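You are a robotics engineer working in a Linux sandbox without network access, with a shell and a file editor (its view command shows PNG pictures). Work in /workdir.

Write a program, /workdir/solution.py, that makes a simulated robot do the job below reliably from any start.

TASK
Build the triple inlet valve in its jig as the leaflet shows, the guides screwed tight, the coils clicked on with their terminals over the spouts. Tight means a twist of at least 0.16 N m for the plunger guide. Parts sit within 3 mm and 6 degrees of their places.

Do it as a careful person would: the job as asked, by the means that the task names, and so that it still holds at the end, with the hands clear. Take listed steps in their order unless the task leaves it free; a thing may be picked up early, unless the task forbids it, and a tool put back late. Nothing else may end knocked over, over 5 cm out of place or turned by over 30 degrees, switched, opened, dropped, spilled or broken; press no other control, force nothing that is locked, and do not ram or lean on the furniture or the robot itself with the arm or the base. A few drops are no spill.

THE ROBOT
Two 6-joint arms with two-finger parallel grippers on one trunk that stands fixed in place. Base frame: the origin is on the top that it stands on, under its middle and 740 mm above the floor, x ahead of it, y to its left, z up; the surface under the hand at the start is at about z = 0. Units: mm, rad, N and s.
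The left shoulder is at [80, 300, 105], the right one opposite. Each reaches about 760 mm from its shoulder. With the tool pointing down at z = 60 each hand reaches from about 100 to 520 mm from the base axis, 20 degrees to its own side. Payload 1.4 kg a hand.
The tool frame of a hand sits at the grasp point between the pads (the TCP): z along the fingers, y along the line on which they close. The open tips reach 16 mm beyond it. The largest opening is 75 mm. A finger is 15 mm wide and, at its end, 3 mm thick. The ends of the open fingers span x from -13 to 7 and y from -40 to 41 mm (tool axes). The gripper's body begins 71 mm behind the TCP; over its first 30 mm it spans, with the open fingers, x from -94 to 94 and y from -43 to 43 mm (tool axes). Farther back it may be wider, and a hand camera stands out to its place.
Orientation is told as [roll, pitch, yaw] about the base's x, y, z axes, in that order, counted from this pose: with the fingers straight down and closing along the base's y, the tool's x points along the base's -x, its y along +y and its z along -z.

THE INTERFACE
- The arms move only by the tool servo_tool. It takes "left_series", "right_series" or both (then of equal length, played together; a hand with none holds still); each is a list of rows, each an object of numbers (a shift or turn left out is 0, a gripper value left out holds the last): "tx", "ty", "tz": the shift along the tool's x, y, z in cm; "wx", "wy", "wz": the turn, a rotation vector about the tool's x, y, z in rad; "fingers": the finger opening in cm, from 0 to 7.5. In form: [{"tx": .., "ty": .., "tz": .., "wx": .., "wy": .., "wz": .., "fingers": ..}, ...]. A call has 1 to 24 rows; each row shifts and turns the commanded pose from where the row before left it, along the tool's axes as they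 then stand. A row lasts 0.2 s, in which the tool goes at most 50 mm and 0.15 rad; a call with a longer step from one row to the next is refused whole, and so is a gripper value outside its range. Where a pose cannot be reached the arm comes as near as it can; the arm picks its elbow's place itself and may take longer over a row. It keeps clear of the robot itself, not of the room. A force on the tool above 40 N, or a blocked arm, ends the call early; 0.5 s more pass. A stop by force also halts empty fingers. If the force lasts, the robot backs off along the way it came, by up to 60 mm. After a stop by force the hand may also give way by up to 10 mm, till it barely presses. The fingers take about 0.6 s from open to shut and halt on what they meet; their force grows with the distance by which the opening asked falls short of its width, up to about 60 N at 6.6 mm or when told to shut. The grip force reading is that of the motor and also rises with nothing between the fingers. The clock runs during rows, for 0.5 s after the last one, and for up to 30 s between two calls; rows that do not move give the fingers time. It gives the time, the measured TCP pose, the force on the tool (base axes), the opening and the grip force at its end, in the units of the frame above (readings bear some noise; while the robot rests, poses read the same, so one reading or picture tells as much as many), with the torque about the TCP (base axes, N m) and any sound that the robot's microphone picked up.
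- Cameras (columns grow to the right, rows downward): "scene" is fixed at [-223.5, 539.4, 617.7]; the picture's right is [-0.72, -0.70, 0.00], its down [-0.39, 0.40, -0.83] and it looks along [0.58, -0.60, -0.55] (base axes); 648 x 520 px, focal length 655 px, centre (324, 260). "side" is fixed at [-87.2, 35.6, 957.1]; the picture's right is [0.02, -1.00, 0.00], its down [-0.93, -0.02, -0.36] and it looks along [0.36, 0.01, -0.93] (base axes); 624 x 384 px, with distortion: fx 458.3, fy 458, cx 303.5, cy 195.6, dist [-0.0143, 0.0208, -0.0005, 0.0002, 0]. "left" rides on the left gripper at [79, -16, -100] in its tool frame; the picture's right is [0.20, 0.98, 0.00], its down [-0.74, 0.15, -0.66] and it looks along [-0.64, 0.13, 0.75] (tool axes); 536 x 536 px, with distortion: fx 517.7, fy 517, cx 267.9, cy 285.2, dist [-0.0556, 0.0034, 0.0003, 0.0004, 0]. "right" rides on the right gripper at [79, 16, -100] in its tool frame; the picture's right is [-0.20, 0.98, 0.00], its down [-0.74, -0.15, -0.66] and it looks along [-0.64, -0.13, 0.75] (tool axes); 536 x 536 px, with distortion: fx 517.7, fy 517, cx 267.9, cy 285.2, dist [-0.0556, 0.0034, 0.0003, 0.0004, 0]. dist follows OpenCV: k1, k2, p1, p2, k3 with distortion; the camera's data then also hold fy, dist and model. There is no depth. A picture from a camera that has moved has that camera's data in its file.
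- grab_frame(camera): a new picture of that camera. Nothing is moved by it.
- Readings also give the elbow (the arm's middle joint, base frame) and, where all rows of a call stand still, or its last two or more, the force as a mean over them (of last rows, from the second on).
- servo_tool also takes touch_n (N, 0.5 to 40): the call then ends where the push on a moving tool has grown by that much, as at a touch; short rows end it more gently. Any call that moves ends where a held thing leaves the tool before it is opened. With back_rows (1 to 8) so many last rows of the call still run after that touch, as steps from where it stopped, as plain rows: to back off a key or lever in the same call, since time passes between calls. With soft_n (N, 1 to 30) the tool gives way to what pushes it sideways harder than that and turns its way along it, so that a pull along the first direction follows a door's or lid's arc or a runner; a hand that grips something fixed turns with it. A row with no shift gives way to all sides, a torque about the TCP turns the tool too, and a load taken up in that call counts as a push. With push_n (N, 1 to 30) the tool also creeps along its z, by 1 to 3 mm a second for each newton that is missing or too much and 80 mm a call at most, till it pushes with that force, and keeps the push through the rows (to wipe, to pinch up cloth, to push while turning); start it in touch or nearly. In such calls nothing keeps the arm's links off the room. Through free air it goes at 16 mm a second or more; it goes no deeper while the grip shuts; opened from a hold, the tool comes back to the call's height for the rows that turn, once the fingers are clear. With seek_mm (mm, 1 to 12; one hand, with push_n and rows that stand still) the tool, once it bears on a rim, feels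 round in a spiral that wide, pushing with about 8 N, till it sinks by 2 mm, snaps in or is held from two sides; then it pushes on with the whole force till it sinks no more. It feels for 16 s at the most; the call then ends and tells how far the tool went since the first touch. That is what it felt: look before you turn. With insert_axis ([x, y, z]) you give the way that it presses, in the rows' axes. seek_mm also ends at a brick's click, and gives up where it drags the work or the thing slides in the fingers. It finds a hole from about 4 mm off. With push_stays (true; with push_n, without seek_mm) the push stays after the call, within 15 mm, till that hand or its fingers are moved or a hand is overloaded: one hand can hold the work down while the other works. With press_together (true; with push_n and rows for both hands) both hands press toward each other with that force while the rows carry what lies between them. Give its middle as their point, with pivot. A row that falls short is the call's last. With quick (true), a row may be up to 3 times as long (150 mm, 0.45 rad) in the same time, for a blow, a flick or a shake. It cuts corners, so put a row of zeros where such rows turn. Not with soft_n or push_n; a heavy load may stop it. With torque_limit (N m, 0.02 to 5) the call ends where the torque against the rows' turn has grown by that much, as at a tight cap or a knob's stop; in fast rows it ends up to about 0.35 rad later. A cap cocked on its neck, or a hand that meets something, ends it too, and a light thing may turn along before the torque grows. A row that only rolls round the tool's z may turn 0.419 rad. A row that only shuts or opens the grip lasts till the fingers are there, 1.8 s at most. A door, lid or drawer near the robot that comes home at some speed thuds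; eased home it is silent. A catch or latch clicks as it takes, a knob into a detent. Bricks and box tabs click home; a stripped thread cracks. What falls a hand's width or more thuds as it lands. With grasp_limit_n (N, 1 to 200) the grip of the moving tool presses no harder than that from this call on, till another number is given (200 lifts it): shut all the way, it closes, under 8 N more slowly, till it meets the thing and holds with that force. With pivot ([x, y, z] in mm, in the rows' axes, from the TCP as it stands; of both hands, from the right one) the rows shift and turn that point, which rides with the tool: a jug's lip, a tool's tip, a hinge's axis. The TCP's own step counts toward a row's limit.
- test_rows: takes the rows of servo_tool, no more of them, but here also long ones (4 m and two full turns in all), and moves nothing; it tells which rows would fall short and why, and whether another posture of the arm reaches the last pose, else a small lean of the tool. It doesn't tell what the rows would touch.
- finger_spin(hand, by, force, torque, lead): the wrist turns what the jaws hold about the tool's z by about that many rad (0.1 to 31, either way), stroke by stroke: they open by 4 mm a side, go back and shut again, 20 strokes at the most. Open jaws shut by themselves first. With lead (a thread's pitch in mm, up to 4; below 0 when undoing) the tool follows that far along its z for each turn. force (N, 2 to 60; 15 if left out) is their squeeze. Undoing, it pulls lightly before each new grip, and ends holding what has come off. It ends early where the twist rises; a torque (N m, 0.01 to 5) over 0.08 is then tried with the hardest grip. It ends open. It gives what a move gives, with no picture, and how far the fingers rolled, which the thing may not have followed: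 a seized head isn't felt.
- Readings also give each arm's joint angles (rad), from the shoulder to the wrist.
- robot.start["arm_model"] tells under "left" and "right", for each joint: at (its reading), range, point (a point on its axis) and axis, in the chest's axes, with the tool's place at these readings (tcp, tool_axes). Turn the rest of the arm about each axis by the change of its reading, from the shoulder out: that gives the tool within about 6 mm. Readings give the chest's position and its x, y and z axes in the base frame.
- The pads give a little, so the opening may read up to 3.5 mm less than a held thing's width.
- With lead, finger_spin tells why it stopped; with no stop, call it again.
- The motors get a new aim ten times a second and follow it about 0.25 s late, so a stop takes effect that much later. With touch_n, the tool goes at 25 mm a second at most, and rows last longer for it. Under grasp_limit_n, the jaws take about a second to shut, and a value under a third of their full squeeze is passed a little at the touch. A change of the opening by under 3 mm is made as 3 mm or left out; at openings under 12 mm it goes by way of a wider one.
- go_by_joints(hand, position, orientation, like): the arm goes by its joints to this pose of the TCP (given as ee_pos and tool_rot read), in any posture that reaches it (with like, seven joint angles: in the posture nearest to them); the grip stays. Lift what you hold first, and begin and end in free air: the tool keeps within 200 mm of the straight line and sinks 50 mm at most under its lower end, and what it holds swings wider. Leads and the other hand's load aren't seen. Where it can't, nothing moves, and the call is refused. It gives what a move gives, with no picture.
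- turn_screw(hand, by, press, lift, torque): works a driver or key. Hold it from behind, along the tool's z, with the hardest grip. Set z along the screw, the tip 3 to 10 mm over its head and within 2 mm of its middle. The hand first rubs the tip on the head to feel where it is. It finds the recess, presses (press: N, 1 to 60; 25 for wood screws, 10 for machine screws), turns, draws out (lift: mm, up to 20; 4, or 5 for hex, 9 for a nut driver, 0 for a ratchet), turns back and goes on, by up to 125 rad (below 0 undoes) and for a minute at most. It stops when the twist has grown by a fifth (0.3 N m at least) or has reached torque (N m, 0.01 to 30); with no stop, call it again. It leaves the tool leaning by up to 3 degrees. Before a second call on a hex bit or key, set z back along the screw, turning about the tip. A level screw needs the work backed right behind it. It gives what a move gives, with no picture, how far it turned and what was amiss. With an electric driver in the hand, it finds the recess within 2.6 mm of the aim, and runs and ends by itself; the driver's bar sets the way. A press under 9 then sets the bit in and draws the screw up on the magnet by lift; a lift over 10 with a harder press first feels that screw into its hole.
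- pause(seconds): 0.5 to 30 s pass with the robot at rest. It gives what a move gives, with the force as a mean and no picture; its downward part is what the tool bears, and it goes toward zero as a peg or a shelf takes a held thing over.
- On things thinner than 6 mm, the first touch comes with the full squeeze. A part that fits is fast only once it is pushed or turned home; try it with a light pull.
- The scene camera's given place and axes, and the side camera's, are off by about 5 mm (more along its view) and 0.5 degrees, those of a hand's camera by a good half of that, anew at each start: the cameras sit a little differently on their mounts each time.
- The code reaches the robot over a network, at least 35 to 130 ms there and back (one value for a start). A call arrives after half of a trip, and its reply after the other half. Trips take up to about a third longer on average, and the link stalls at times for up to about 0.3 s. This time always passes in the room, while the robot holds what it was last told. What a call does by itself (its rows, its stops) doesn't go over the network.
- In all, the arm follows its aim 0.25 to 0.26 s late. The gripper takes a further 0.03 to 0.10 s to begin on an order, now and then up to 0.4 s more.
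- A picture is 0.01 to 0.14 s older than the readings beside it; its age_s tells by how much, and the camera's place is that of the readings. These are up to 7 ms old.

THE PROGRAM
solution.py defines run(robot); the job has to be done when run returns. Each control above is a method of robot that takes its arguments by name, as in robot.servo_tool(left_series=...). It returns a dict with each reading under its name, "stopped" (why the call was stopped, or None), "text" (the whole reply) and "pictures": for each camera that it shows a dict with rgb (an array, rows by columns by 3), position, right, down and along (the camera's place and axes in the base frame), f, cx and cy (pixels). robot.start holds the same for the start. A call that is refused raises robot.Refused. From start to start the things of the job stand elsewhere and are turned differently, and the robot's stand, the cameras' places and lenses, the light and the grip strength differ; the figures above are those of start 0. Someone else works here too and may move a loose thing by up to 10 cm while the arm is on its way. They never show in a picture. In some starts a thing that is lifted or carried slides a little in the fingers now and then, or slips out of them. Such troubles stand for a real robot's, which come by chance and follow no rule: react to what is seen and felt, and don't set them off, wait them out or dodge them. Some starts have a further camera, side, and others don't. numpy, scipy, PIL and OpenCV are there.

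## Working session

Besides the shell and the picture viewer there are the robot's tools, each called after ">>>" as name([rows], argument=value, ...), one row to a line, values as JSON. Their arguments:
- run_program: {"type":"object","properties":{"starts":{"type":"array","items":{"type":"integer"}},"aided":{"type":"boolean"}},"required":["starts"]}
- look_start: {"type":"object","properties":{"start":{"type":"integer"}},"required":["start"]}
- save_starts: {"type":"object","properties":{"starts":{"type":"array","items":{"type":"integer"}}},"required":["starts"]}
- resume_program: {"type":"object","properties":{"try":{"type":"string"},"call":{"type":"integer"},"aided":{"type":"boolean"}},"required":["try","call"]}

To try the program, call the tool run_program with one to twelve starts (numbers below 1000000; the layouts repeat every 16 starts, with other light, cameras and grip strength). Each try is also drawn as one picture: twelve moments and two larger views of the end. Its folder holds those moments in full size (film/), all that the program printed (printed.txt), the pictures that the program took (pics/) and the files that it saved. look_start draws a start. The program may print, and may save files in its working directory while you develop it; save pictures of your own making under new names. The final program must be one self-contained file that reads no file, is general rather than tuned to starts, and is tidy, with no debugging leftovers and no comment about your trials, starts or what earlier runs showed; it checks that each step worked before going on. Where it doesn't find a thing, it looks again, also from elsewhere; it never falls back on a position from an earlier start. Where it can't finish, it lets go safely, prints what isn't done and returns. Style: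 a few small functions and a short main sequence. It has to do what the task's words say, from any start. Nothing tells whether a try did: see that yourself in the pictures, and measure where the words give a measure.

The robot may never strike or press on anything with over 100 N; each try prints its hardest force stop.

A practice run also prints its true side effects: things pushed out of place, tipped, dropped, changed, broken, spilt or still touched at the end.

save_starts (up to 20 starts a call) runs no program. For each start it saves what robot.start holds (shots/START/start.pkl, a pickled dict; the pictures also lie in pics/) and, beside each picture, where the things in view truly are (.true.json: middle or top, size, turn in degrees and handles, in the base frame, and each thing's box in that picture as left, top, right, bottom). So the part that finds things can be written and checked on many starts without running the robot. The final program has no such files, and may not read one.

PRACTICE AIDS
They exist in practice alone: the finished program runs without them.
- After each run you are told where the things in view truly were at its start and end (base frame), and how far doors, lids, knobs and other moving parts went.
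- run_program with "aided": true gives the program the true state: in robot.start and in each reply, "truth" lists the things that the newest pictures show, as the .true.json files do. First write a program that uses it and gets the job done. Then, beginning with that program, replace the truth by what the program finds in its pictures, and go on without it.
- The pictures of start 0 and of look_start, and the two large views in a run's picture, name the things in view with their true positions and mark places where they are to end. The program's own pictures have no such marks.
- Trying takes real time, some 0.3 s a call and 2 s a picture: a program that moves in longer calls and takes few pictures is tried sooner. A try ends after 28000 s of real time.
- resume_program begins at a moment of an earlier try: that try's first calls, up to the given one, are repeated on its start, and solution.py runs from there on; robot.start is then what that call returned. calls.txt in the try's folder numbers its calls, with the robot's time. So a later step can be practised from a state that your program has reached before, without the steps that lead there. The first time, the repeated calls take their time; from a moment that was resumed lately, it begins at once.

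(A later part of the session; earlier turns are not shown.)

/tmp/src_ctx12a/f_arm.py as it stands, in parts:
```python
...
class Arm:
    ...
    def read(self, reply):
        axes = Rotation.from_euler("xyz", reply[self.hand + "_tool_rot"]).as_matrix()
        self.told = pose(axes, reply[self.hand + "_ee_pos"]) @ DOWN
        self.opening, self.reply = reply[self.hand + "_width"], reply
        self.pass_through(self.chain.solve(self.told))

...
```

```bash
cd /workdir && for s in 657; do echo == $s; awk '/STEP fit_guide \(55/{on=1} on' runs/056_start$s/log.txt | grep -v test_rows | head -120 | cut -c1-150; done; cat dev/ov.py
```

```text
== 657
[ 569  1600s] STEP fit_guide (55.0,)
[ 569  1600s] CHECKPOINT fit_guide
[ 569  1600s] find_parts
[ 569  1600s] confirm plunger@[256. 107.  59.]
[ 572  1606s]    see jig ok s=0.72  (-0.1 1.4 -0.6 0.2 0.1 0.0)
[ 572  1606s]    see valve bod ok s=0.70  (0.3 -0.2 -0.3 -0.0 0.0 -0.1)
[ 572  1606s]    see diaphragm ok s=0.72  (-0.8 0.2 3.5 0.0 -0.0 -0.0)
[ 572  1606s]    see plunger NO s=0.41  (0.6 0.3 1.1 -0.0 -0.0 -0.0)
[ 574  1610s]    see jig ok s=0.84  (0.0 0.7 0.0 0.1 -0.0 0.0)
[ 574  1610s]    see valve bod ok s=0.70  (0.2 -0.3 -0.1 -0.0 -0.0 0.0)
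[ 574  1610s]    see diaphragm ok s=0.76  (-0.3 1.2 3.5 -0.0 -0.0 -0.0)
[ 574  1610s]    see plunger ok s=0.55  (0.4 -0.3 1.3 -0.0 0.0 -0.0)
[ 574  1610s]     offset [0. 0. 0.] yaw 0.0
[ 574  1610s] stand_up plunger guide@[ 358. -182.   20.]
[ 574  1612s]  fetch plunger guide@[ 358. -182.   20.]
[ 574  1612s]   pick right plunger guide@[ 358. -182.   20.]
[ 574  1612s]    reach_for right plunger guide@[ 358. -182.   20.]
[ 574  1612s]       HOLD right aside 0.0 lean 44 xdir -87 read [ 355. -177.   25.] [ 358. -174.   28.]
[ 575  1615s]       fingers 52.0 -> 51.7 0.1 crept [-1.87  0.61 -0.49]
[ 578  1624s]       see plunger g ok s=0.58  (-0.7 0.1 -0.3 0.0 0.1 0.7)
[ 579  1626s]       glide [ 358. -173.   61.] err (-1.3 -0.9 0.3 -0.1 0.2 0.2) F [-0.1, -0.6, 0.3]
[ 580  1628s]       see plunger g ok s=0.62  (-1.3 -0.4 -0.2 -0.0 0.0 0.3)
[ 581  1630s]       glide [ 358. -173.   28.] err (0.1 -0.7 2.0 0.0 -0.2 0.0) F [0.4, -0.3, 1.9]
[ 581  1630s]    close_on right plunger guide@[ 358. -181.   20.]
[ 582  1632s]       see plunger g ok s=0.61  (-0.0 -0.1 -0.2 -0.1 0.3 0.1)
[ 583  1634s]       settle (0.2 -0.6 2.2 -0.2 -0.3 -0.1) -> (-0.2 0.2 0.5 0.1 -0.1 0.5) 1
[ 584  1636s]       fingers 0 -> 36.4 22.0 crept [-1.04 -0.43  0.21]
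[ 585  1640s]      glide [ 357. -174.   76.] err (-1.8 -0.9 -1.3 -0.1 0.7 -0.1) F [0.7, 0.0, -1.0]
[ 586  1642s]      see plunger g* ok s=0.62  (0.5 -0.1 0.6 -0.2 0.4 -0.4)
[ 586  1642s]  set_down right
[ 589  1654s]     see plunger g* ok s=0.55  (-0.7 0.1 -0.5 0.1 -0.2 0.1)
[ 589  1654s]     see jig out of view
[ 590  1657s]     glide [ 235. -424.   31.] err (0.2 -0.1 0.5 0.1 -0.6 0.1) F [-0.5, -0.5, 1.0]
[ 591  1660s]     glide [ 235. -424.   22.] err (0.0 -0.1 -0.3 0.1 -0.4 0.1) F [0.1, -0.1, 2.8]
[ 591  1660s]   let_go right 54.6
[ 592  1662s]      fingers 46 -> 46.2 0.1 crept [ 0.03 -0.17  0.24]
[ 593  1664s]      glide [ 235. -425.   77.] err (0.3 -0.5 0.3 -0.0 -0.5 -0.1) F [0.3, 0.3, -1.5]
[ 593  1664s] fetch plunger guide@[ 231. -428.   26.]
[ 593  1664s]  pick right plunger guide@[ 231. -428.   26.]
[ 593  1664s]   reach_for right plunger guide@[ 231. -428.   26.]
[ 593  1664s]      HOLD right aside 0.0 lean 20 xdir 150 read [ 224. -429.   34.] [ 228. -426.   34.]
[ 594  1666s]      fingers 35.5 -> 35.4 0.1 crept [-0.11 -0.35 -0.24]
[ 602  1674s]      see plunger g ok s=0.65  (-2.6 4.3 0.6 0.1 -0.2 0.0)
[ 604  1676s]      glide [ 233. -427.   74.] err (-0.7 -0.3 -0.4 0.6 0.4 -0.2) F [-0.7, 0.2, 1.7]
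[ 605  1677s]      see plunger g ok s=0.65  (-0.5 -0.5 0.2 -0.0 -0.1 0.0)
[ 607  1679s]      glide [ 233. -426.   34.] err (-0.3 0.0 0.2 0.2 0.3 -0.0) F [0.2, -0.3, 1.7]
[ 607  1679s]   close_on right plunger guide@[ 237. -428.   26.]
[ 608  1681s]      see plunger g ok s=0.67  (0.1 -0.2 0.4 0.0 0.1 -0.0)
[ 608  1681s]      settle (-0.4 0.2 0.0 0.2 0.4 0.0) -> (-0.4 0.2 0.0 0.2 0.4 0.0) 0
[ 609  1683s]      fingers 0 -> 18.9 31.0 crept [-0.12  0.09  0.11]
[ 611  1689s]     glide [ 233. -426.   89.] err (-0.3 -0.1 0.3 0.0 -0.0 -0.0) F [0.2, 0.8, -0.9]
[ 612  1690s]     see plunger g* ok s=0.71  (-0.1 -0.0 0.3 -0.1 0.3 -0.2)
[ 612  1690s] insert right 35
[ 615  1704s]    see plunger g* ok s=0.66  (-0.0 -0.1 0.1 -0.1 0.0 -0.0)
[ 615  1704s]    see jig ok s=0.80  (-0.2 0.3 -0.3 -0.0 -0.0 0.1)
[ 615  1705s]    see valve bod ok s=0.66  (-0.2 -0.4 0.2 0.0 0.0 -0.2)
[ 615  1705s]    see diaphragm ok s=0.68  (0.2 -0.3 -0.1 0.0 -0.0 -0.0)
[ 615  1705s]    see plunger ok s=0.64  (-1.6 -0.6 -1.8 -0.0 -0.0 -0.0)
[ 616  1708s]    glide [255. 101. 113.] err (-3.3 -3.2 -3.3 -0.5 0.4 -0.0) F [-0.2, -0.5, 1.6]
[ 617  1709s]    see plunger g* ok s=0.64  (-0.0 -0.1 0.1 0.0 0.0 -0.0)
[ 617  1709s]    see jig ok s=0.77  (1.0 -0.5 -0.2 -0.1 -0.1 -0.0)
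[ 617  1709s]    see valve bod ok s=0.67  (0.1 0.0 -0.1 0.0 -0.0 -0.1)
[ 617  1709s]    see diaphragm ok s=0.69  (-0.8 -1.2 1.4 0.1 -0.0 -0.0)
[ 617  1709s]    see plunger out of view
[ 617  1709s]     offset [-4.51 -3.06 35.84] yaw 0.1
[ 625  1725s]    settle (-4.5 -3.1 -1.7 -0.4 0.5 0.1) -> (-1.1 -1.0 -0.6 0.7 -1.1 -0.8) 8
[ 626  1726s]    see plunger g* ok s=0.66  (0.0 -0.1 0.1 -0.0 -0.0 0.0)
[ 626  1726s]    see jig ok s=0.73  (-0.8 0.8 0.4 0.1 0.0 0.2)
[ 626  1726s]    see valve bod ok s=0.66  (-0.2 -0.2 0.4 0.0 -0.0 -0.1)
[ 626  1726s]    see diaphragm ok s=0.66  (-0.7 -0.7 1.3 0.1 -0.0 0.0)
[ 626  1726s]    see plunger out of view
[ 626  1726s]     offset [-0.26 -1.52 36.44] yaw -0.8
[ 634  1740s]    settle (-0.3 -1.5 -1.1 0.5 -1.1 -0.8) -> (-0.4 -0.4 -1.0 0.0 -0.9 -0.7) 8
[ 635  1742s]    see plunger g* ok s=0.66  (0.0 -0.1 0.1 -0.0 -0.0 0.0)
[ 635  1742s]    see jig ok s=0.79  (0.2 0.0 -0.1 -0.0 -0.0 0.0)
[ 635  1742s]    see valve bod ok s=0.66  (-0.1 -0.3 0.3 0.0 -0.0 -0.1)
[ 635  1742s]    see diaphragm ok s=0.67  (-0.2 -0.3 0.4 0.1 -0.0 -0.0)
[ 635  1742s]    see plunger out of view
[ 635  1742s]     offset [-0.51 -0.27 36.42] yaw -0.6
[ 643  1757s]    settle (-0.5 -0.3 -1.1 -0.0 -0.9 -0.6) -> (-0.6 -0.2 -0.3 0.3 -2.1 0.4) 8
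[ 644  1759s]    see plunger g* ok s=0.66  (0.0 -0.1 0.0 -0.0 -0.0 0.0)
[ 644  1759s]    see jig ok s=0.76  (0.0 0.2 0.0 0.0 -0.0 0.0)
[ 644  1759s]    see valve bod ok s=0.67  (-0.2 -0.2 0.4 0.0 -0.0 -0.1)
[ 644  1759s]    see diaphragm ok s=0.69  (-0.6 -0.7 1.2 0.1 -0.0 -0.0)
[ 644  1759s]    see plunger out of view
[ 644  1759s]     offset [-0.58 -0.26 36.99] yaw 0.4
[ 652  1773s]    settle (-0.6 -0.3 -0.5 0.3 -2.0 0.4) -> (-3.2 -0.2 -1.2 0.8 -0.3 0.1) 8
[ 653  1776s]    glide [255. 101. 106.] err (-0.7 -0.2 -1.6 -0.1 -0.0 0.2) F [-2.8, -3.7, -2.1]
[ 653  1776s]     offset [-0.68 -0.27 30.39] yaw 0.2
[ 654  1779s]    glide [255. 101.  98.] err (-2.1 -3.6 -3.4 -0.9 0.4 0.1) F [1.3, 1.9, 2.2]
[ 654  1779s]     offset [-2.35 -4.08 20.57] yaw 0.1
[ 655  1782s]    glide [255. 101.  90.] err (-2.1 -3.8 -3.0 -0.9 0.4 0.1) F [0.0, 1.8, 0.2]
[ 655  1782s]     offset [-2.31 -4.32 12.89] yaw 0.1
[ 656  1787s]    glide [255. 101.  82.] err (-2.1 -2.7 -3.6 -0.6 0.2 0.2) F [2.3, 2.8, 2.5]
[ 656  1787s]     offset [-2.22 -3.06  4.37] yaw 0.2
[ 657  1791s]    glide [255. 101.  74.] err (-1.3 -0.9 3.5 -0.1 0.0 0.2) F [1.2, 1.4, 4.5]
[ 657  1791s]     offset [-1.33 -0.92  3.54] yaw 0.2
[ 658  1795s]    glide [255. 101.  72.] err (-1.1 -0.4 5.8 0.0 -0.0 0.2) F [0.9, 2.4, 8.0]
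[ 658  1795s]     offset [-1.07 -0.38  3.34] yaw 0.2
[ 659  1799s]    glide [255. 101.  69.] err (-0.7 0.3 8.2 0.2 -0.1 0.2) F [0.9, 1.8, 9.5]
[ 659  1799s]     offset [-0.68  0.45  3.22] yaw 0.2
[ 660  1801s]    see plunger g* ok s=0.65  (0.1 -0.0 0.1 0.1 -0.1 0.0)
[ 660  1801s]    see jig ok s=0.78  (-0.1 -0.1 -0.9 -0.1 0.1 -0.0)
[ 660  1802s]    see valve bod ok s=0.58  (0.2 0.2 -0.1 0.1 0.0 -0.1)
[ 660  1802s]    see diaphragm out of view
[ 660  1802s]    see plunger out of view
[ 660  1802s]     offset [-0.7   0.52  3.92] yaw 0.3
[ 661  1812s]    glide [255. 102. 117.] err (-1.2 -0.7 -5.8 -0.4 0.2 0.0) F [-2.0, -4.0, -3.1]
[ 662  1814s]    see plunger g* ok s=0.64  (-0.0 -0.0 0.0 0.0 0.1 -0.0)
[ 662  1814s]    see jig NO s=0.46  (0.9 -0.1 0.1 0.0 -0.1 -0.0)
[ 662  1816s]    see valve bod NO s=0.21 WIDE (3.4 -1.9 0.2 0.1 0.1 -0.6)
[ 662  1816s]    see diaphragm NO s=0.23 WIDE (12.9 2.5 0.6 0.1 -0.0 -0.0)
[ 662  1816s]    see plunger out of view
[ 662  1816s]  !! TROUBLE in insert : a part under the plunger guide is gone
[ 662  1816s] free_hands
[ 663  1823s]    fingers 75 -> 75.0 0.2 crept [ 0.21 -1.34 -0.79]
[ 663  1823s]  put_away right True
[ 664  1830s]   set_down right
[ 669  1848s]      see plunger g* ok s=0.70  (-0.0 0.1 0.0 0.1 0.0 -0.0)
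[ 669  1848s]      see jig out of view
import sys,cv2,numpy as np,glob
sys.path.insert(0,'/workdir/dev'); from mont import mont
d=glob.glob(f'/workdir/runs/{sys.argv[1]}*')[0]; crop=int(sys.argv[2]); ims=[]
for n in sys.argv[3:]:
    im=cv2.imread(f'{d}/o/{int(n):04d}.jpg')
    if crop: im=im[400-crop//2:400+crop//2,402-crop//2:402+crop//2]
    im=cv2.resize(im,(480,480),interpolation=cv2.INTER_AREA); cv2.putText(im,n,(4,16),0,.6,(0,255,255),2); ims.append(im)
mont(ims,'/workdir/dev/m.png',min(4,len(ims)) if len(ims)!=6 else 3)
```

```bash
cd /workdir && python3 dev/ov.py 056_start664 420 806 808 810 && cp dev/m.png dev/m1.png && python3 dev/ov.py 056_start652 420 596 598 600 && cp dev/m.png dev/m2.png && python3 dev/ov.py 056_start657 420 572 574 615 && python3 -c "
import cv2,numpy as np
cv2.imwrite('dev/m.png',np.vstack([cv2.imread(f'dev/{n}.png') for n in ('m1','m2','m')]))"; cat src/h_measure.py
```

```text
# ---------------------------------------------------------------- measuring with a hand's camera

FIT_NOISE = spread(0.1, 0.1, 0.1, 0.1, 0.1, 0.1)
ON_TABLE = spread(8, 8, 0.2, 0.2, 0.2, 10)
LEAST_SCORE = {JIG: 0.6, RACK: 0.55, LEAFLET: 0.6, BODY: 0.28, PLUNGER: 0.3}


def hand_view(arm):
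    view = View(arm.robot.grab_frame(camera=arm.hand)["pictures"][arm.hand])
    view.screened[int(view.project(apply(inv(arm.mount), (8, 0, -58)))[1]):] = 1
    view.pose = arm.tool @ arm.mount
    return view


def fit_mount(arm):
    """Where the camera truly sits, from the open fingers in its picture: score and pose."""
    view, parts, guess = hand_view(arm), fingers_model(arm.opening), inv(arm.mount)
    start = max((slide(view, parts, shift(z=depth) @ guess, 40) for depth in np.arange(-21, 22, 1.5)), key=first)[1]
    cov = adjoint(arm.mount) @ spread(2.5, 2.5, 5, 0.4, 0.4, 0.4) @ adjoint(arm.mount).T
    fit, _, score = refine(view, parts, start, guess, cov, widths=(5, 4, 3, 2, 1, 1))
    return score, inv(fit)


def screens_for(cell, arm, thing, camera):
    """The solids that may hide a thing, in the camera's frame."""
    found = placed(inv(arm.mount), fingers_model(arm.opening - 1) + fingers_model(arm.opening + 3))
    ray = thing.middle - camera[:3, 3]
    for other in cell.things:
        to = other.middle - camera[:3, 3]
        apart = np.arccos(np.clip(unit(ray) @ unit(to), -1, 1))
        if other is not thing and apart < thing.kind.size / norm(ray) + other.kind.size / norm(to):
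            if norm(to) - other.kind.size < norm(ray) + thing.kind.size:
                found += placed(inv(camera) @ other.world, other.parts)
    return found


def extent(view, parts, T, screens):
    """Through how many little squares of the picture a model's edges run; a fit gains nothing by hiding them."""
    return len(np.unique(view.outline(parts, T, screens, gap=3.0)[1] // 6, axis=0))


def fit_model(view, thing, guess, cov, screens):
    """The best fit near a guess: score, change of pose and its covariance. None if the thing is out of view."""
    J = view.outline(thing.parts, guess, screens, gap=10.0)[3]
    if len(J) < 8:
        return None
    doubt = np.sqrt(np.percentile(np.sum(J @ cov * J, 1), 80))
    starts, widths = [guess], (2.5, 1.5, 1, 1)
    if doubt > 3:
        draws = np.random.default_rng(0).multivariate_normal(np.zeros(6), cov, 10 * (doubt > 8), check_valid="ignore")
        slid = [slide(view, thing.parts, guess @ step(draw), 3 * doubt + 4, screens)
                for draw in (np.zeros(6), *draws, *-draws)]
        starts = [start for _, start in sorted(slid, key=lambda found: -found[0])[:3]]
        widths = (5, 4, 3, 2, 1.5, 1, 1) if doubt > 12 else (3, 2, 1.5, 1, 1)
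    fits = []
    for start in starts:
        fit, after, score = refine(view, thing.parts, start, guess, cov, screens, widths)
        change = as_step(inv(guess) @ fit)
        if thing.holder and norm(change[3:]) > 5 * DEG:
            score *= min(1, 1.1 * extent(view, thing.parts, fit, screens) / extent(view, thing.parts, guess, screens))
        fits.append((score * (change @ np.linalg.solve(cov, change) < 30), change, after))
    return max(fits, key=first)


def tempered(before, after, change):
    """The covariance after a fit, with the less trust in it the farther it has moved the pose."""
    known = np.linalg.inv(before)
    blur = np.linalg.inv(np.linalg.inv(after) - known + 1e-6 * np.eye(6)) + np.diag((0.04 * change) ** 2)
    return np.linalg.inv(np.linalg.inv(blur) + known)


def measure(cell, arm, view, thing, least=0.0):
    """Fits a thing where it is expected in the picture, and learns from it.

    Tells whether it is there, or None if the picture cannot tell."""
    camera, belief = arm.tool @ arm.mount, cell.belief
    guess, screens = inv(camera) @ thing.world, screens_for(cell, arm, thing, camera)
    H = np.zeros((6, len(belief.cov)))
    H[:, thing.slot] = np.eye(6)
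    if not thing.holder:
        H[:, arm.slot] = -adjoint(inv(thing.pose) @ arm.tool) @ arm.sensitivity()
    score = 0.0
    for stir, gain in thing.stirs:
        size_error = (0.3 if gain == 1 else 0.12) * (3 if thing.squashed else 1)
        depth = np.r_[inv(guess)[:3, 3] * size_error / thing.kind.size, 0, 0, 0]
        cov = H @ belief.cov @ H.T + stir + FIT_NOISE + np.outer(depth, depth)
        found = fit_model(view, thing, guess, cov, screens)
        if found is None:
            return None
        if found[0] >= gain * score:
            (score, change, after), before, slack = found, cov, stir
        if score > 0.62:
            break
    if score < (least or LEAST_SCORE.get(thing.kind, 0.4)):
        return False
    belief.cov[np.ix_(thing.slot, thing.slot)] += slack
    belief.learn(H, before, tempered(before, after, change), change)
    return True


def look(cell, arm, *things, least=0.0):
    """Takes a picture and measures the things in it; tells for each whether it was seen."""
    view = hand_view(arm)
    return [measure(cell, arm, view, thing, least * (thing is things[-1])) for thing in things]


def slant(cameras, point):
    """The sine of the angle from the vertical under which cameras see a point."""
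    return norm(unit(cameras[..., :3, 3] - point)[..., :2])


def viewpoints(cell, arm, point, ranges, least_slant=0.0):
    """Tool poses that have a point in the free part of the picture, and their costs."""
    sights = arm.mount[:3, 3] + np.outer(ranges, arm.mount[:3, :3] @ unit(np.array([0, -0.2, 1])))
    leans = turns(Y, np.radians([-30, -15, 0, 15, 30, 45]))[:, None] @ turns(X, np.radians([-25, 0, 25]))
    axes = (turns(Z, np.radians(np.arange(0, 360, 24)))[:, None, None] @ DOWN @ leans).reshape(-1, 4, 4)
    tools = np.concatenate([shift(*point) @ axes @ shift(*-sight) for sight in sights])
    steep = -(tools @ arm.mount)[:, 2, 2]
    costs = pose_costs(cell, arm, tools, arm.opening, margin=28) + 4 * (1 - steep)
    return tools, np.where((steep > 0.5) & (slant(tools @ arm.mount, point) >= least_slant), costs, np.inf)


def go_and_see(cell, point, ranges=(215, 270), least_slant=0.0):
    """Brings either hand's camera to bear on a point, each time a little otherwise; returns the arm."""
    tools, costs = zip(*(viewpoints(cell, arm, point, ranges, least_slant) for arm in cell.arms))
    costs = [cost + 0.5 * norm(arm.solve(some) - arm.q) + 3 * (norm(arm.solve(some) - arm.q) < 0.5)
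             + cell.dice.uniform(0, 2, len(cost)) for arm, some, cost in zip(cell.arms, tools, costs)]
    if np.isinf(np.min(costs)):
        raise Unreachable("a place on the table cannot be seen")
    side, which = best(np.array(costs))
    travel(cell, cell.arms[side], cell.arms[side].solve(tools[side][which]))
    return cell.arms[side]


def calibrate(cell, arm, jig):
    """Learns the arm's errors by looking at the jig from postures as unlike as may be."""
    tools, costs = viewpoints(cell, arm, jig.middle, (190, 240))
    postures, seen = arm.solve(tools), 0
    novelty = np.full(len(tools), 3.0)
    for _ in range(10):
        posture = postures[np.argmin(0.15 * costs - novelty)]
        with contextlib.suppress(Trouble):
            travel(cell, arm, posture)
            seen += bool(look(cell, arm, jig)[0])
        novelty = np.minimum(novelty, norm((postures - posture) * (1.5, 1.5, 1.5, 1, 1.3, 0.6)) * 2)
        if seen == 5:
            return
    raise Trouble("the jig is not seen by the " + arm.hand + " hand")
```

View /workdir/dev/m.png

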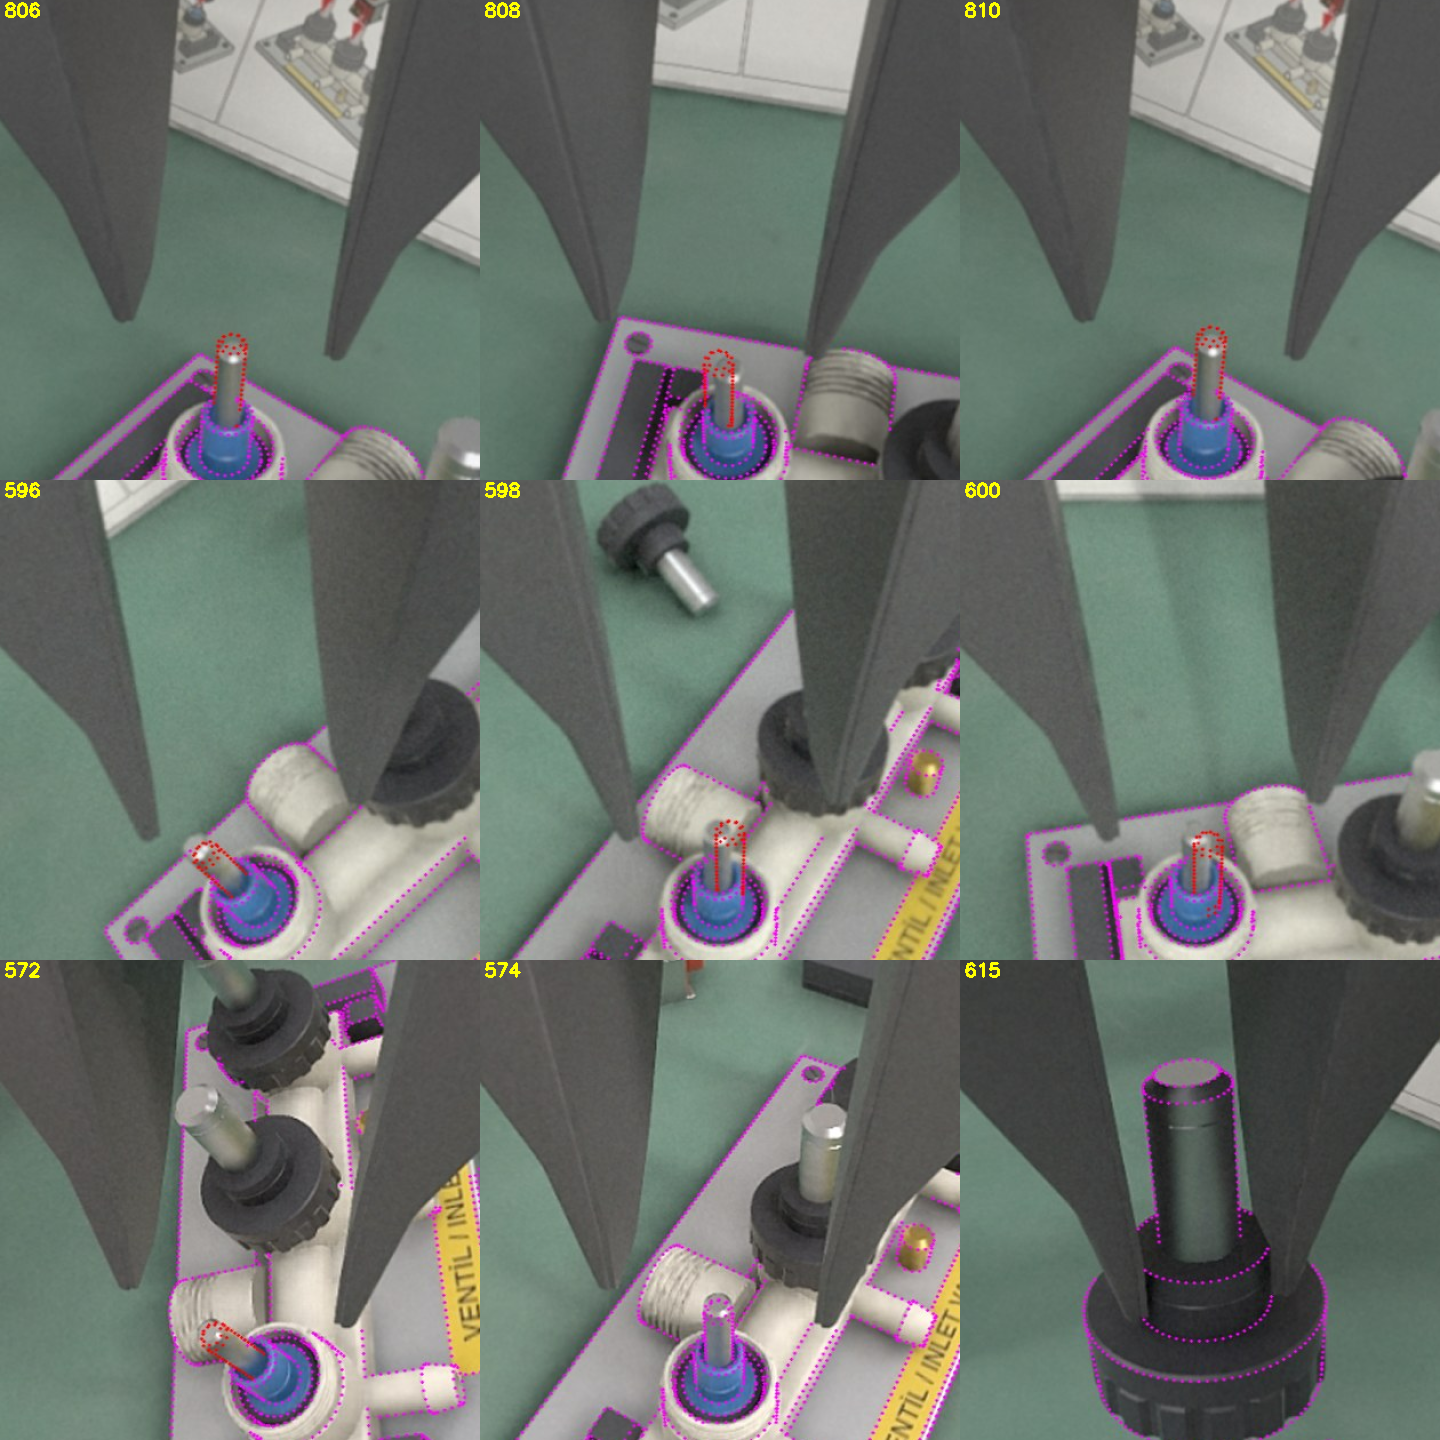

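```bash
cd /workdir && cat > dev/t51.py <<'E'
import glob,re,sys
for run in sys.argv[1:]:
  for d in sorted(glob.glob(f'/workdir/runs/{run}_*')):
    L=open(d+'/log.txt').read().split('\n'); out=[]
    for i,l in enumerate(L):
        if 'STEP fit_guide' in l:
            dd=[x for x in L[i:i+9] if 'see diaph' in x][:1]; pp=[x for x in L[i:i+9] if 'see plunger ' in x and 'plunger g' not in x][:1]
            if dd and pp:
                f=lambda x:re.sub(r'.*see \w+ ','',x).replace('s=0','').replace('WIDE','W').replace('  ',' ').split(' ')
                g=lambda x:' '.join(f(x)[:6 if 'WIDE' in x else 5]).replace('ok ','')
                out.append(g(dd[0])+' /'+g(pp[0]))
    print(d[-12:].replace('_start',' '),' | '.join(out))
E
python3 dev/t51.py 050 056
```

```text
050 473 .68 (-1.5 -0.8 2.7 /.62 (0.2 0.7 -1.4 | .63 (-0.1 -0.4 1.3 /.64 (-1.5 0.3 2.3 | .69 (-0.9 1.5 2.3 /.66 (0.4 -0.0 -0.3
050 474 .70 (1.0 0.2 1.1 /.70 (0.5 0.2 -0.5 | .72 (-0.8 -1.4 1.0 /.68 (-0.5 -0.9 -0.8 | .69 (-1.3 -0.7 2.4 /.74 (0.7 0.9 1.2
050 475 .69 (0.0 -0.1 -0.1 /.61 (0.0 -0.0 -0.0 | .61 (-1.7 -0.8 1.3 /.67 (1.1 0.7 -1.8 | .67 (-2.3 -0.9 3.0 /.56 (0.7 0.9 -2.6
050 476 .71 (-0.3 1.3 2.8 /.67 (0.2 -0.1 -0.3 | .74 (-0.7 0.5 3.8 /.60 (-0.1 0.3 1.1 | .70 (0.9 -1.5 2.8 /.74 (0.7 -0.4 -0.3
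050 477 .70 (1.2 -1.0 2.9 /.63 (0.3 -0.0 -0.5 | .72 (0.1 -1.4 3.7 /.70 (-0.1 -0.5 1.6 | .69 W (1.5 0.2 0.7 /.50 (-1.9 0.5 4.7
050 478 .66 (-1.5 -0.2 3.0 /.64 (0.0 -0.3 -0.3 | .61 (-1.2 -0.9 2.7 /.54 (0.2 0.5 0.3 | .61 W (2.2 0.8 1.3 /NO .23 (-0.4 -0.6 1.9
050 479 .64 (0.6 0.2 1.2 /.73 (-0.0 0.2 -0.2 | .79 (-1.6 0.4 2.4 /.49 (0.7 0.3 -0.6 | .75 W (1.6 1.2 1.2 /.47 (0.9 0.8 1.0
050 480 .75 (-0.6 -0.5 1.5 /.67 (-0.2 0.2 0.8 | .75 (-1.9 0.6 3.0 /.48 (-0.7 -0.4 0.8 | .62 (0.4 0.6 1.8 /.67 (-1.2 2.0 3.1
050 481 .63 (1.6 -0.3 3.2 /.71 (-0.1 -0.2 0.3 | .69 (-0.5 -0.9 1.1 /.70 (-0.3 -0.3 0.3 | .75 (-0.5 1.3 3.7 /.59 (0.3 0.1 0.8
050 482 .74 (-1.1 1.0 2.2 /.58 (0.2 -0.7 -1.3 | .60 (-0.4 1.1 0.9 /.64 (-0.3 0.6 0.8 | .60 (-1.4 2.1 1.3 /.46 (1.1 -2.1 -3.2
050 483 .67 (0.8 0.4 1.8 /.77 (-0.1 -0.3 0.7 | .71 (1.4 -0.8 3.3 /.67 (0.6 -0.5 0.4 | .68 (-0.5 -0.9 1.3 /.73 (-0.0 0.1 0.1
050 488 
056 650 .69 (1.1 1.3 3.2 /.74 (-0.2 -0.2 0.6 | .67 (-0.6 -1.0 0.7 /.74 (1.1 -0.2 -1.4 | .65 (0.3 -1.0 2.7 /.58 (-0.7 0.2 1.3
056 651 .65 (-0.8 -1.1 2.1 /.49 (0.3 0.0 -0.4 | .69 (-1.9 -0.1 3.0 /.52 (0.5 1.0 0.6 | .61 (0.2 -0.7 1.8 /.61 (-0.3 -1.2 2.4
056 652 .62 (-2.2 1.0 4.0 /.57 (-0.3 0.0 0.6 | .62 W (0.4 0.3 1.0 /.58 (-0.7 -0.8 3.2 | .64 W (1.8 -0.3 1.0 /NO .41 (1.1 -0.1 -2.3
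056 653 .55 (1.7 -1.4 3.7 /.55 (0.2 -0.2 0.0 | .64 (0.0 -1.9 3.1 /.61 (-0.3 -0.9 0.1 | .61 (0.4 -1.1 3.0 /.48 (-0.4 -1.2 3.3
056 654 .72 (-1.7 -0.5 3.2 /.49 (0.2 -0.1 -0.4 | .63 (-0.1 -1.5 2.7 /.44 (0.7 -0.3 -2.5 | .63 (-1.9 -0.3 3.1 /.64 (0.5 0.3 0.6
056 655 .59 (-1.1 -0.1 1.3 /.67 (-0.0 0.1 -0.1 | .63 (0.9 -1.7 1.2 /.58 (0.8 -0.4 -1.2 | .55 (-2.2 0.6 0.8 /.70 (-0.6 -1.9 -3.1
056 656 .70 (-1.2 -0.4 2.5 /.51 (-0.1 0.3 1.0 | .69 (-1.1 -0.3 1.6 /.65 (0.2 0.3 0.3 | .65 (-0.6 0.9 0.9 /.62 (1.1 -0.4 -1.1
056 657 .66 (0.7 -0.4 1.5 /.76 (0.2 0.7 -1.7 | .66 (1.2 -0.8 0.2 /.72 (1.4 0.8 -2.0 | .72 (-0.8 0.2 3.5 /NO .41 (0.6 0.3 1.1
056 658 .80 (-1.3 0.5 3.0 /.68 (0.1 -0.1 -0.1 | .62 (-0.6 1.1 0.8 /.67 (-0.2 -0.3 -0.4 | .62 (-0.6 -0.4 1.8 /.57 (-0.9 -1.3 2.3
056 659 .75 (0.2 1.7 3.3 /.61 (-0.5 -0.1 1.1 | .71 (0.8 -0.2 2.9 /.74 (-0.3 -0.6 2.0 | .67 (-1.3 -0.3 2.8 /.62 (-0.0 0.3 0.0
056 664 .65 (-0.2 -1.3 0.7 /.61 (0.4 -0.8 -0.8 | .64 W (-2.3 -1.3 0.2 /NO .31 (-0.0 -0.8 -0.1
056 680 .71 (0.4 -0.9 2.8 /.62 (-1.0 -0.2 2.8
```

```bash
cd /workdir && awk '/STEP fit_coil \(55/{on=1} on' runs/056_start651/log.txt | grep -v -E "test_rows|see jig|CHECKP" | awk 'NR>14' | head -120 | cut -c1-130 | sed 's/^\[ *\([0-9]*\) *[0-9]*s\] */\1 /'
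```

```text
836 see valve bod ok s=0.48  (-0.0 0.2 -0.0 0.0 0.0 0.1)
836 see coil ok s=0.50  (-0.2 -0.1 0.2 0.0 -0.1 0.2)
840 settle (0.8 0.8 1.5 -0.1 -0.4 -0.2) -> (-0.1 0.3 0.4 -0.3 -0.3 0.0) 4
841 fingers 0 -> 28.6 53.8 crept [-0.03 -0.01  0.01]
842 glide [ 382. -114.   61.] err (-0.7 -0.1 -2.5 -0.2 0.3 0.1) F [-0.6, -1.0, -1.8]
843 see coil* ok s=0.44  (0.2 0.3 0.1 0.6 -0.9 -0.1)
843 insert right 26
846 see coil* ok s=0.41  (-0.2 -0.1 0.2 -0.1 -0.2 -0.1)
846 see valve bod ok s=0.60  (0.5 -0.4 0.1 0.0 -0.0 -0.0)
846 see plunger g ok s=0.47  (0.7 -1.3 -0.7 0.0 0.0 0.0)
847 glide [300. -44. 114.] err (-1.4 -0.3 -0.2 -0.3 0.4 0.0) F [4.1, 4.9, 1.4]
848 see coil* ok s=0.45  (0.4 -0.2 -0.2 0.0 -0.1 -0.2)
848 see valve bod ok s=0.59  (0.1 -0.1 -0.0 -0.0 -0.0 0.0)
848 see plunger g ok s=0.49  (0.1 -0.1 0.0 -0.0 0.0 -0.0)
848 offset [-1.82 -1.02 29.47] yaw -0.2
854 settle (-1.8 -1.0 1.0 -0.4 0.4 -0.2) -> (-0.1 0.1 0.3 -0.2 -0.2 -0.4) 6
855 see coil* ok s=0.46  (0.3 -0.1 -0.2 -0.0 0.0 -0.1)
855 see valve bod ok s=0.60  (0.1 -0.2 -0.3 -0.0 -0.0 -0.0)
855 see plunger g ok s=0.46  (0.3 -0.1 -0.5 0.0 -0.0 0.0)
855 offset [-0.23  0.82 28.93] yaw -0.5
856 settle (-0.2 0.8 0.4 -0.1 -0.1 -0.5) -> (-0.3 0.1 0.5 -0.3 -0.1 0.1) 1
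857 see coil* ok s=0.46  (0.2 -0.1 -0.2 -0.1 0.0 -0.1)
857 see valve bod ok s=0.60  (0.1 -0.2 -0.2 -0.0 -0.0 0.1)
857 see plunger g ok s=0.46  (0.1 -0.0 -0.1 -0.0 -0.0 0.0)
857 offset [-0.37  0.3  29.03] yaw -0.0
858 glide [300. -44. 107.] err (-0.5 0.2 -1.0 -0.2 -0.0 0.3) F [1.8, 1.3, 0.3]
858 offset [-0.48  0.13 21.95] yaw 0.3
859 glide [300. -44.  99.] err (-0.4 0.4 0.7 -0.2 0.0 0.4) F [0.2, 1.2, -0.2]
859 offset [-0.37  0.38 15.67] yaw 0.4
860 glide [300. -44.  91.] err (-0.6 0.1 0.9 -0.0 -0.1 0.2) F [0.2, 1.6, 0.8]
860 offset [-0.56  0.1   7.91] yaw 0.2
861 glide [300. -44.  84.] err (-0.3 0.2 -0.2 0.0 -0.1 0.2) F [0.8, -0.5, 1.9]
861 offset [-0.22  0.24 -0.17] yaw 0.2
862 see coil* ok s=0.49  (-0.5 -0.0 0.2 0.0 0.2 -0.1)
862 see valve bod ok s=0.59  (0.2 -0.1 -0.3 -0.0 -0.1 -0.2)
862 see plunger g ok s=0.49  (0.1 0.0 -0.0 -0.1 -0.0 0.0)
862 offset [-0.44  0.12 -0.13] yaw 0.2
862 click right coil@[295. -45.  70.]
871 !! TROUBLE in click : the coil does not click on
871 free_hands
871 put_away right True
872 set_down right
875 see coil* ok s=0.41 WIDE (0.0 0.2 -2.6 0.1 -1.3 0.4)
876 glide [ 322. -387.   36.] err (-1.5 -0.9 -1.1 0.0 0.1 -0.1) F [0.0, 0.3, 1.9]
877 glide [ 322. -387.   28.] err (-1.9 -0.6 1.0 0.0 0.2 -0.1) F [-1.2, -0.6, 2.0]
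877 let_go right 35.65
878 fingers 37.8 -> 37.5 0.2 crept [-0.18  0.02  0.41]
879 glide [ 319. -388.   65.] err (-0.4 -0.2 0.4 -0.1 -0.4 -0.0) F [0.1, -0.1, -2.4]
881 fingers 75 -> 74.5 0.0 crept [0.31 0.64 0.11]
881 find_parts
881 fetch coil@[ 317. -385.   12.]
881 pick right coil@[ 317. -385.   12.]
881 reach_for right coil@[ 317. -385.   12.]
881 HOLD right aside 0.0 lean 0 xdir 150 read [ 323. -387.   23.] [ 323. -389.   24.]
882 fingers 43.8 -> 43.7 0.1 crept [-0.  -0.   0.1]
884 see coil ok s=0.56  (-1.7 -1.4 1.3 -0.3 -0.1 -0.2)
885 glide [ 322. -389.   46.] err (-0.2 0.0 0.2 0.0 -0.1 0.3) F [0.7, 0.6, 1.0]
886 see coil ok s=0.55  (-0.0 0.1 0.3 -0.1 -0.1 0.4)
887 glide [ 322. -389.   24.] err (-0.9 0.3 0.1 0.2 0.0 -0.0) F [-0.3, 0.0, 1.2]
887 close_on right coil@[ 315. -385.   12.]
888 see coil ok s=0.52  (0.2 -0.0 -0.2 0.1 -0.1 -0.4)
890 settle (-1.0 0.4 0.1 0.1 0.1 0.4) -> (-0.5 0.4 0.3 0.1 0.0 0.1) 2
891 fingers 0 -> 28.6 53.8 crept [ 0.09 -0.03  0.  ]
892 glide [ 321. -389.   60.] err (0.5 -0.1 -2.1 -0.1 -0.1 0.0) F [-1.1, 0.2, -2.7]
893 see coil* ok s=0.47  (-0.6 0.0 0.6 -0.0 0.3 -0.6)
893 insert right 26
896 see coil* ok s=0.45  (-0.2 0.1 0.2 -0.2 -0.1 0.2)
896 see valve bod ok s=0.68  (0.1 -0.2 -0.2 0.0 -0.1 0.2)
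896 see plunger g ok s=0.46  (0.2 0.1 -0.6 -0.0 0.0 0.0)
897 glide [303. -45. 113.] err (0.2 3.1 -0.1 0.3 -0.1 0.3) F [2.9, 2.7, 1.1]
898 see coil* ok s=0.47  (-0.2 0.1 0.3 -0.1 -0.1 0.2)
898 see valve bod ok s=0.67  (0.2 -0.0 -0.2 -0.0 -0.1 0.0)
898 see plunger g ok s=0.43  (0.2 0.0 -0.3 -0.0 0.0 -0.0)
898 offset [-0.43  2.99 29.71] yaw 0.5
906 settle (-0.4 3.0 1.2 0.1 -0.0 0.5) -> (0.4 0.3 -0.1 -1.1 0.1 0.6) 8
907 see coil* ok s=0.47  (0.0 0.1 0.1 -0.1 -0.2 0.1)
907 see valve bod ok s=0.66  (0.0 -0.0 -0.0 -0.0 -0.1 0.0)
907 see plunger g ok s=0.42  (0.1 0.1 -0.1 -0.0 0.0 -0.0)
907 offset [ 0.74  0.25 28.36] yaw 0.6
915 settle (0.7 0.2 -0.1 -1.1 -0.1 0.6) -> (-0.2 -0.2 0.2 -1.3 0.2 0.1) 8
916 see coil* ok s=0.47  (0.0 0.1 -0.0 -0.0 -0.1 0.1)
916 see valve bod ok s=0.67  (0.0 -0.0 0.0 0.0 -0.1 0.0)
916 see plunger g ok s=0.42  (0.1 -0.0 -0.2 -0.0 0.0 -0.0)
916 offset [-0.22 -0.01 28.62] yaw 0.1
917 glide [303. -45. 106.] err (-0.6 0.3 -1.5 -0.4 0.0 -0.0) F [2.8, 2.3, -0.2]
917 offset [-0.57  0.11 21.53] yaw -0.0
918 glide [303. -45.  98.] err (-0.1 -0.1 -0.6 -0.3 0.0 0.1) F [2.4, 2.3, 0.8]
918 offset [-0.13 -0.22 14.37] yaw 0.1
919 glide [303. -45.  90.] err (0.2 0.0 -1.3 -0.2 -0.0 0.1) F [1.1, 2.0, 1.4]
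919 offset [ 0.24 -0.03  5.74] yaw 0.1
920 glide [303. -45.  83.] err (0.2 -0.1 0.1 -0.1 -0.1 0.1) F [2.1, 2.1, 1.3]
920 offset [ 0.22 -0.15  0.14] yaw 0.2
921 see coil* ok s=0.52  (-0.3 0.0 0.3 0.0 0.3 -0.1)
921 see valve bod ok s=0.66  (0.1 0.1 -0.2 -0.0 -0.1 0.0)
921 see plunger g ok s=0.52  (0.1 0.0 -0.5 0.1 0.0 0.0)
921 offset [ 0.23 -0.28  0.14] yaw 0.0
921 click right coil@[296. -45.  71.]
930 !! TROUBLE in click : the coil does not click on
930 free_hands
930 put_away right True
931 set_down right
934 see coil* ok s=0.46  (-0.1 -0.0 -0.3 0.1 0.1 -0.2)
935 glide [ 291. -390.   32.] err (-0.8 -0.2 0.7 0.0 0.0 -0.1) F [0.4, 0.9, 1.1]
936 glide [ 291. -390.   24.] err (-0.6 -0.2 0.9 0.0 0.0 -0.1) F [0.4, 0.1, 2.2]
936 let_go right 35.65
937 fingers 37.8 -> 37.5 0.0 crept [-0.13  0.05  0.2 ]
938 glide [ 291. -390.   61.] err (-1.4 0.2 0.2 -0.1 -0.3 0.0) F [-1.2, -0.5, -2.6]
940 fingers 75 -> 74.5 0.1 crept [ 0.27 -0.11 -0.08]
940 find_parts
940 fetch coil@[ 285. -386.   12.]
940 pick right coil@[ 285. -386.   12.]
940 reach_for right coil@[ 285. -386.   12.]
940 HOLD right aside 0.0 lean 40 xdir 150 read [ 286. -385.   19.] [ 286. -387.   24.]
941 fingers 43.8 -> 43.7 0.0 crept [ 0.07 -0.03  0.  ]
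944 see coil ok s=0.48  (-1.1 -4.4 0.2 -0.1 -0.1 -0.1)
945 glide [ 283. -390.   46.] err (-0.2 -0.2 0.3 -0.1 0.2 0.1) F [-0.2, 0.2, 2.3]
946 see coil ok s=0.44  (-0.2 -0.7 0.2 0.1 -0.0 0.2)
947 glide [ 282. -390.   24.] err (-0.5 -0.5 0.3 -0.1 0.2 0.1) F [0.4, 0.8, 1.5]
947 close_on right coil@[ 282. -390.   12.]
948 see coil ok s=0.48  (-0.8 0.1 0.0 -0.0 0.1 0.1)
```

```bash
cd /workdir && awk '/STEP fit_coil \(0/{on=1} on' runs/056_start651/log.txt | grep -E "identify|see coil|pick|STEP|TROUBLE" | head -36 | cut -c1-190 | sed 's/^\[ *\([0-9]*\) *[0-9]*s\] */\1 /'; sed -n 1,74p src/d_parts.py | grep -n -A14 "def coil_model"
```

```text
751 STEP fit_coil (0.0,)
751 pick right coil@[ 502. -323.   12.]
755 see coil ok s=0.69  (-0.3 0.9 1.3 0.1 -0.2 0.1)
757 see coil ok s=0.64  (-0.0 -0.4 1.1 0.0 -0.2 -0.1)
759 see coil ok s=0.63  (-0.1 0.0 -0.4 0.1 -0.1 -0.1)
763 see coil ok s=0.62  (3.0 0.6 0.2 0.1 -0.4 0.7)
768 see coil* ok s=0.60  (1.5 -0.0 -0.8 0.5 -0.8 0.2)
769 !! TROUBLE in insert : the arm was stopped on its way
775 see coil ok s=0.82  (-0.1 -0.0 0.7 0.1 -0.0 -0.0)
775 identify coil [ 384. -126.    0.] True 4.1s ['0.82@0:102', '0.70@0:-78', '0.55@3:-168', '0.48@2:-168', '0.47@2:12', '0.46@3:12', '0.43@0:-78', '0.41@2:-167', '0.41@1:102', '
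775 pick right coil@[ 425. -540.   13.]
779 see coil ok s=0.61  (0.9 0.2 0.4 1.2 -0.1 0.4)
781 see coil ok s=0.58  (0.4 -0.2 0.0 0.5 0.1 -0.0)
783 see coil ok s=0.61  (-0.5 -0.3 -1.3 0.3 0.3 0.3)
790 see coil* ok s=0.59  (-1.5 0.3 -0.3 1.0 0.8 -0.2)
792 see coil* ok s=0.62  (-0.4 0.2 -0.4 0.3 -0.9 -0.1)
796 pick right coil@[ 281. -403.   12.]
800 see coil ok s=0.72  (-0.4 0.2 0.7 -0.0 -0.2 0.2)
802 see coil ok s=0.68  (0.4 0.4 0.0 -0.0 -0.2 -0.1)
804 see coil ok s=0.67  (0.4 -0.2 -0.5 0.2 -0.1 -0.1)
808 see coil* ok s=0.68  (0.5 -0.1 -0.2 0.5 -0.7 -0.1)
811 see coil* ok s=0.62  (0.2 -0.1 -0.3 -0.0 0.0 -0.1)
813 see coil* ok s=0.60  (0.2 -0.0 -0.2 0.0 -0.1 -0.1)
815 see coil* ok s=0.59  (0.2 -0.0 -0.2 0.0 -0.0 0.0)
820 see coil* ok s=0.60  (-0.7 0.1 0.5 0.2 0.4 -0.1)
828 see coil ok s=0.63  (-1.1 0.5 1.7 -0.1 -0.0 0.0)
828 STEP fit_coil (55.0,)
828 pick right coil@[ 382. -118.   12.]
832 see coil ok s=0.56  (-0.5 -0.2 0.8 -0.1 -0.2 -0.3)
834 see coil ok s=0.53  (-1.0 0.1 0.6 -0.1 -0.1 -0.1)
836 see coil ok s=0.50  (-0.2 -0.1 0.2 0.0 -0.1 0.2)
843 see coil* ok s=0.44  (0.2 0.3 0.1 0.6 -0.9 -0.1)
846 see coil* ok s=0.41  (-0.2 -0.1 0.2 -0.1 -0.2 -0.1)
848 see coil* ok s=0.45  (0.4 -0.2 -0.2 0.0 -0.1 -0.2)
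855 see coil* ok s=0.46  (0.3 -0.1 -0.2 -0.0 0.0 -0.1)
857 see coil* ok s=0.46  (0.2 -0.1 -0.2 -0.1 0.0 -0.1)
53:def coil_model():
54-    """The terminals point along -x."""
55-    parts = model(*(box((-12.4, 12.4), (-14.4, 14.4), zs) for zs in ((0, 0.6), (23.1, 23.6))),
56-                  rod(6.4, 23, 23.65, [2]), rod(13.1, 0.6, 23.1, [1]), box((-18.9, -10), (-7.8, 7.8), (9.3, 20.4)))
57-    for s in (1, -1):
58-        parts += model(box((-8.45, 8.45), (s * 13.4, s * 14.4), (0.6, 23.1)),
59-                       box((-27.1, -18.9), (s * 3.6, s * 4.4), (11.8, 17.5)))
60-    return parts
61-
62-
63-def leaflet_model():
64-    return model(Block([(x, y, z) for y in (-210, 210) for x, z in ((-96, 0), (96, 0), (0, 265))]))
65-
66-
67-FINGER = [(7.3, 0, 16), (7.3, 2.85, 16), (-4.65, 0, 16), (-4.65, 2.85, 16),
```

```bash
cd /workdir && python3 dev/ov.py 056_start651 560 775 800 808 832 843 862 893 921
```

```text
(no output)
```

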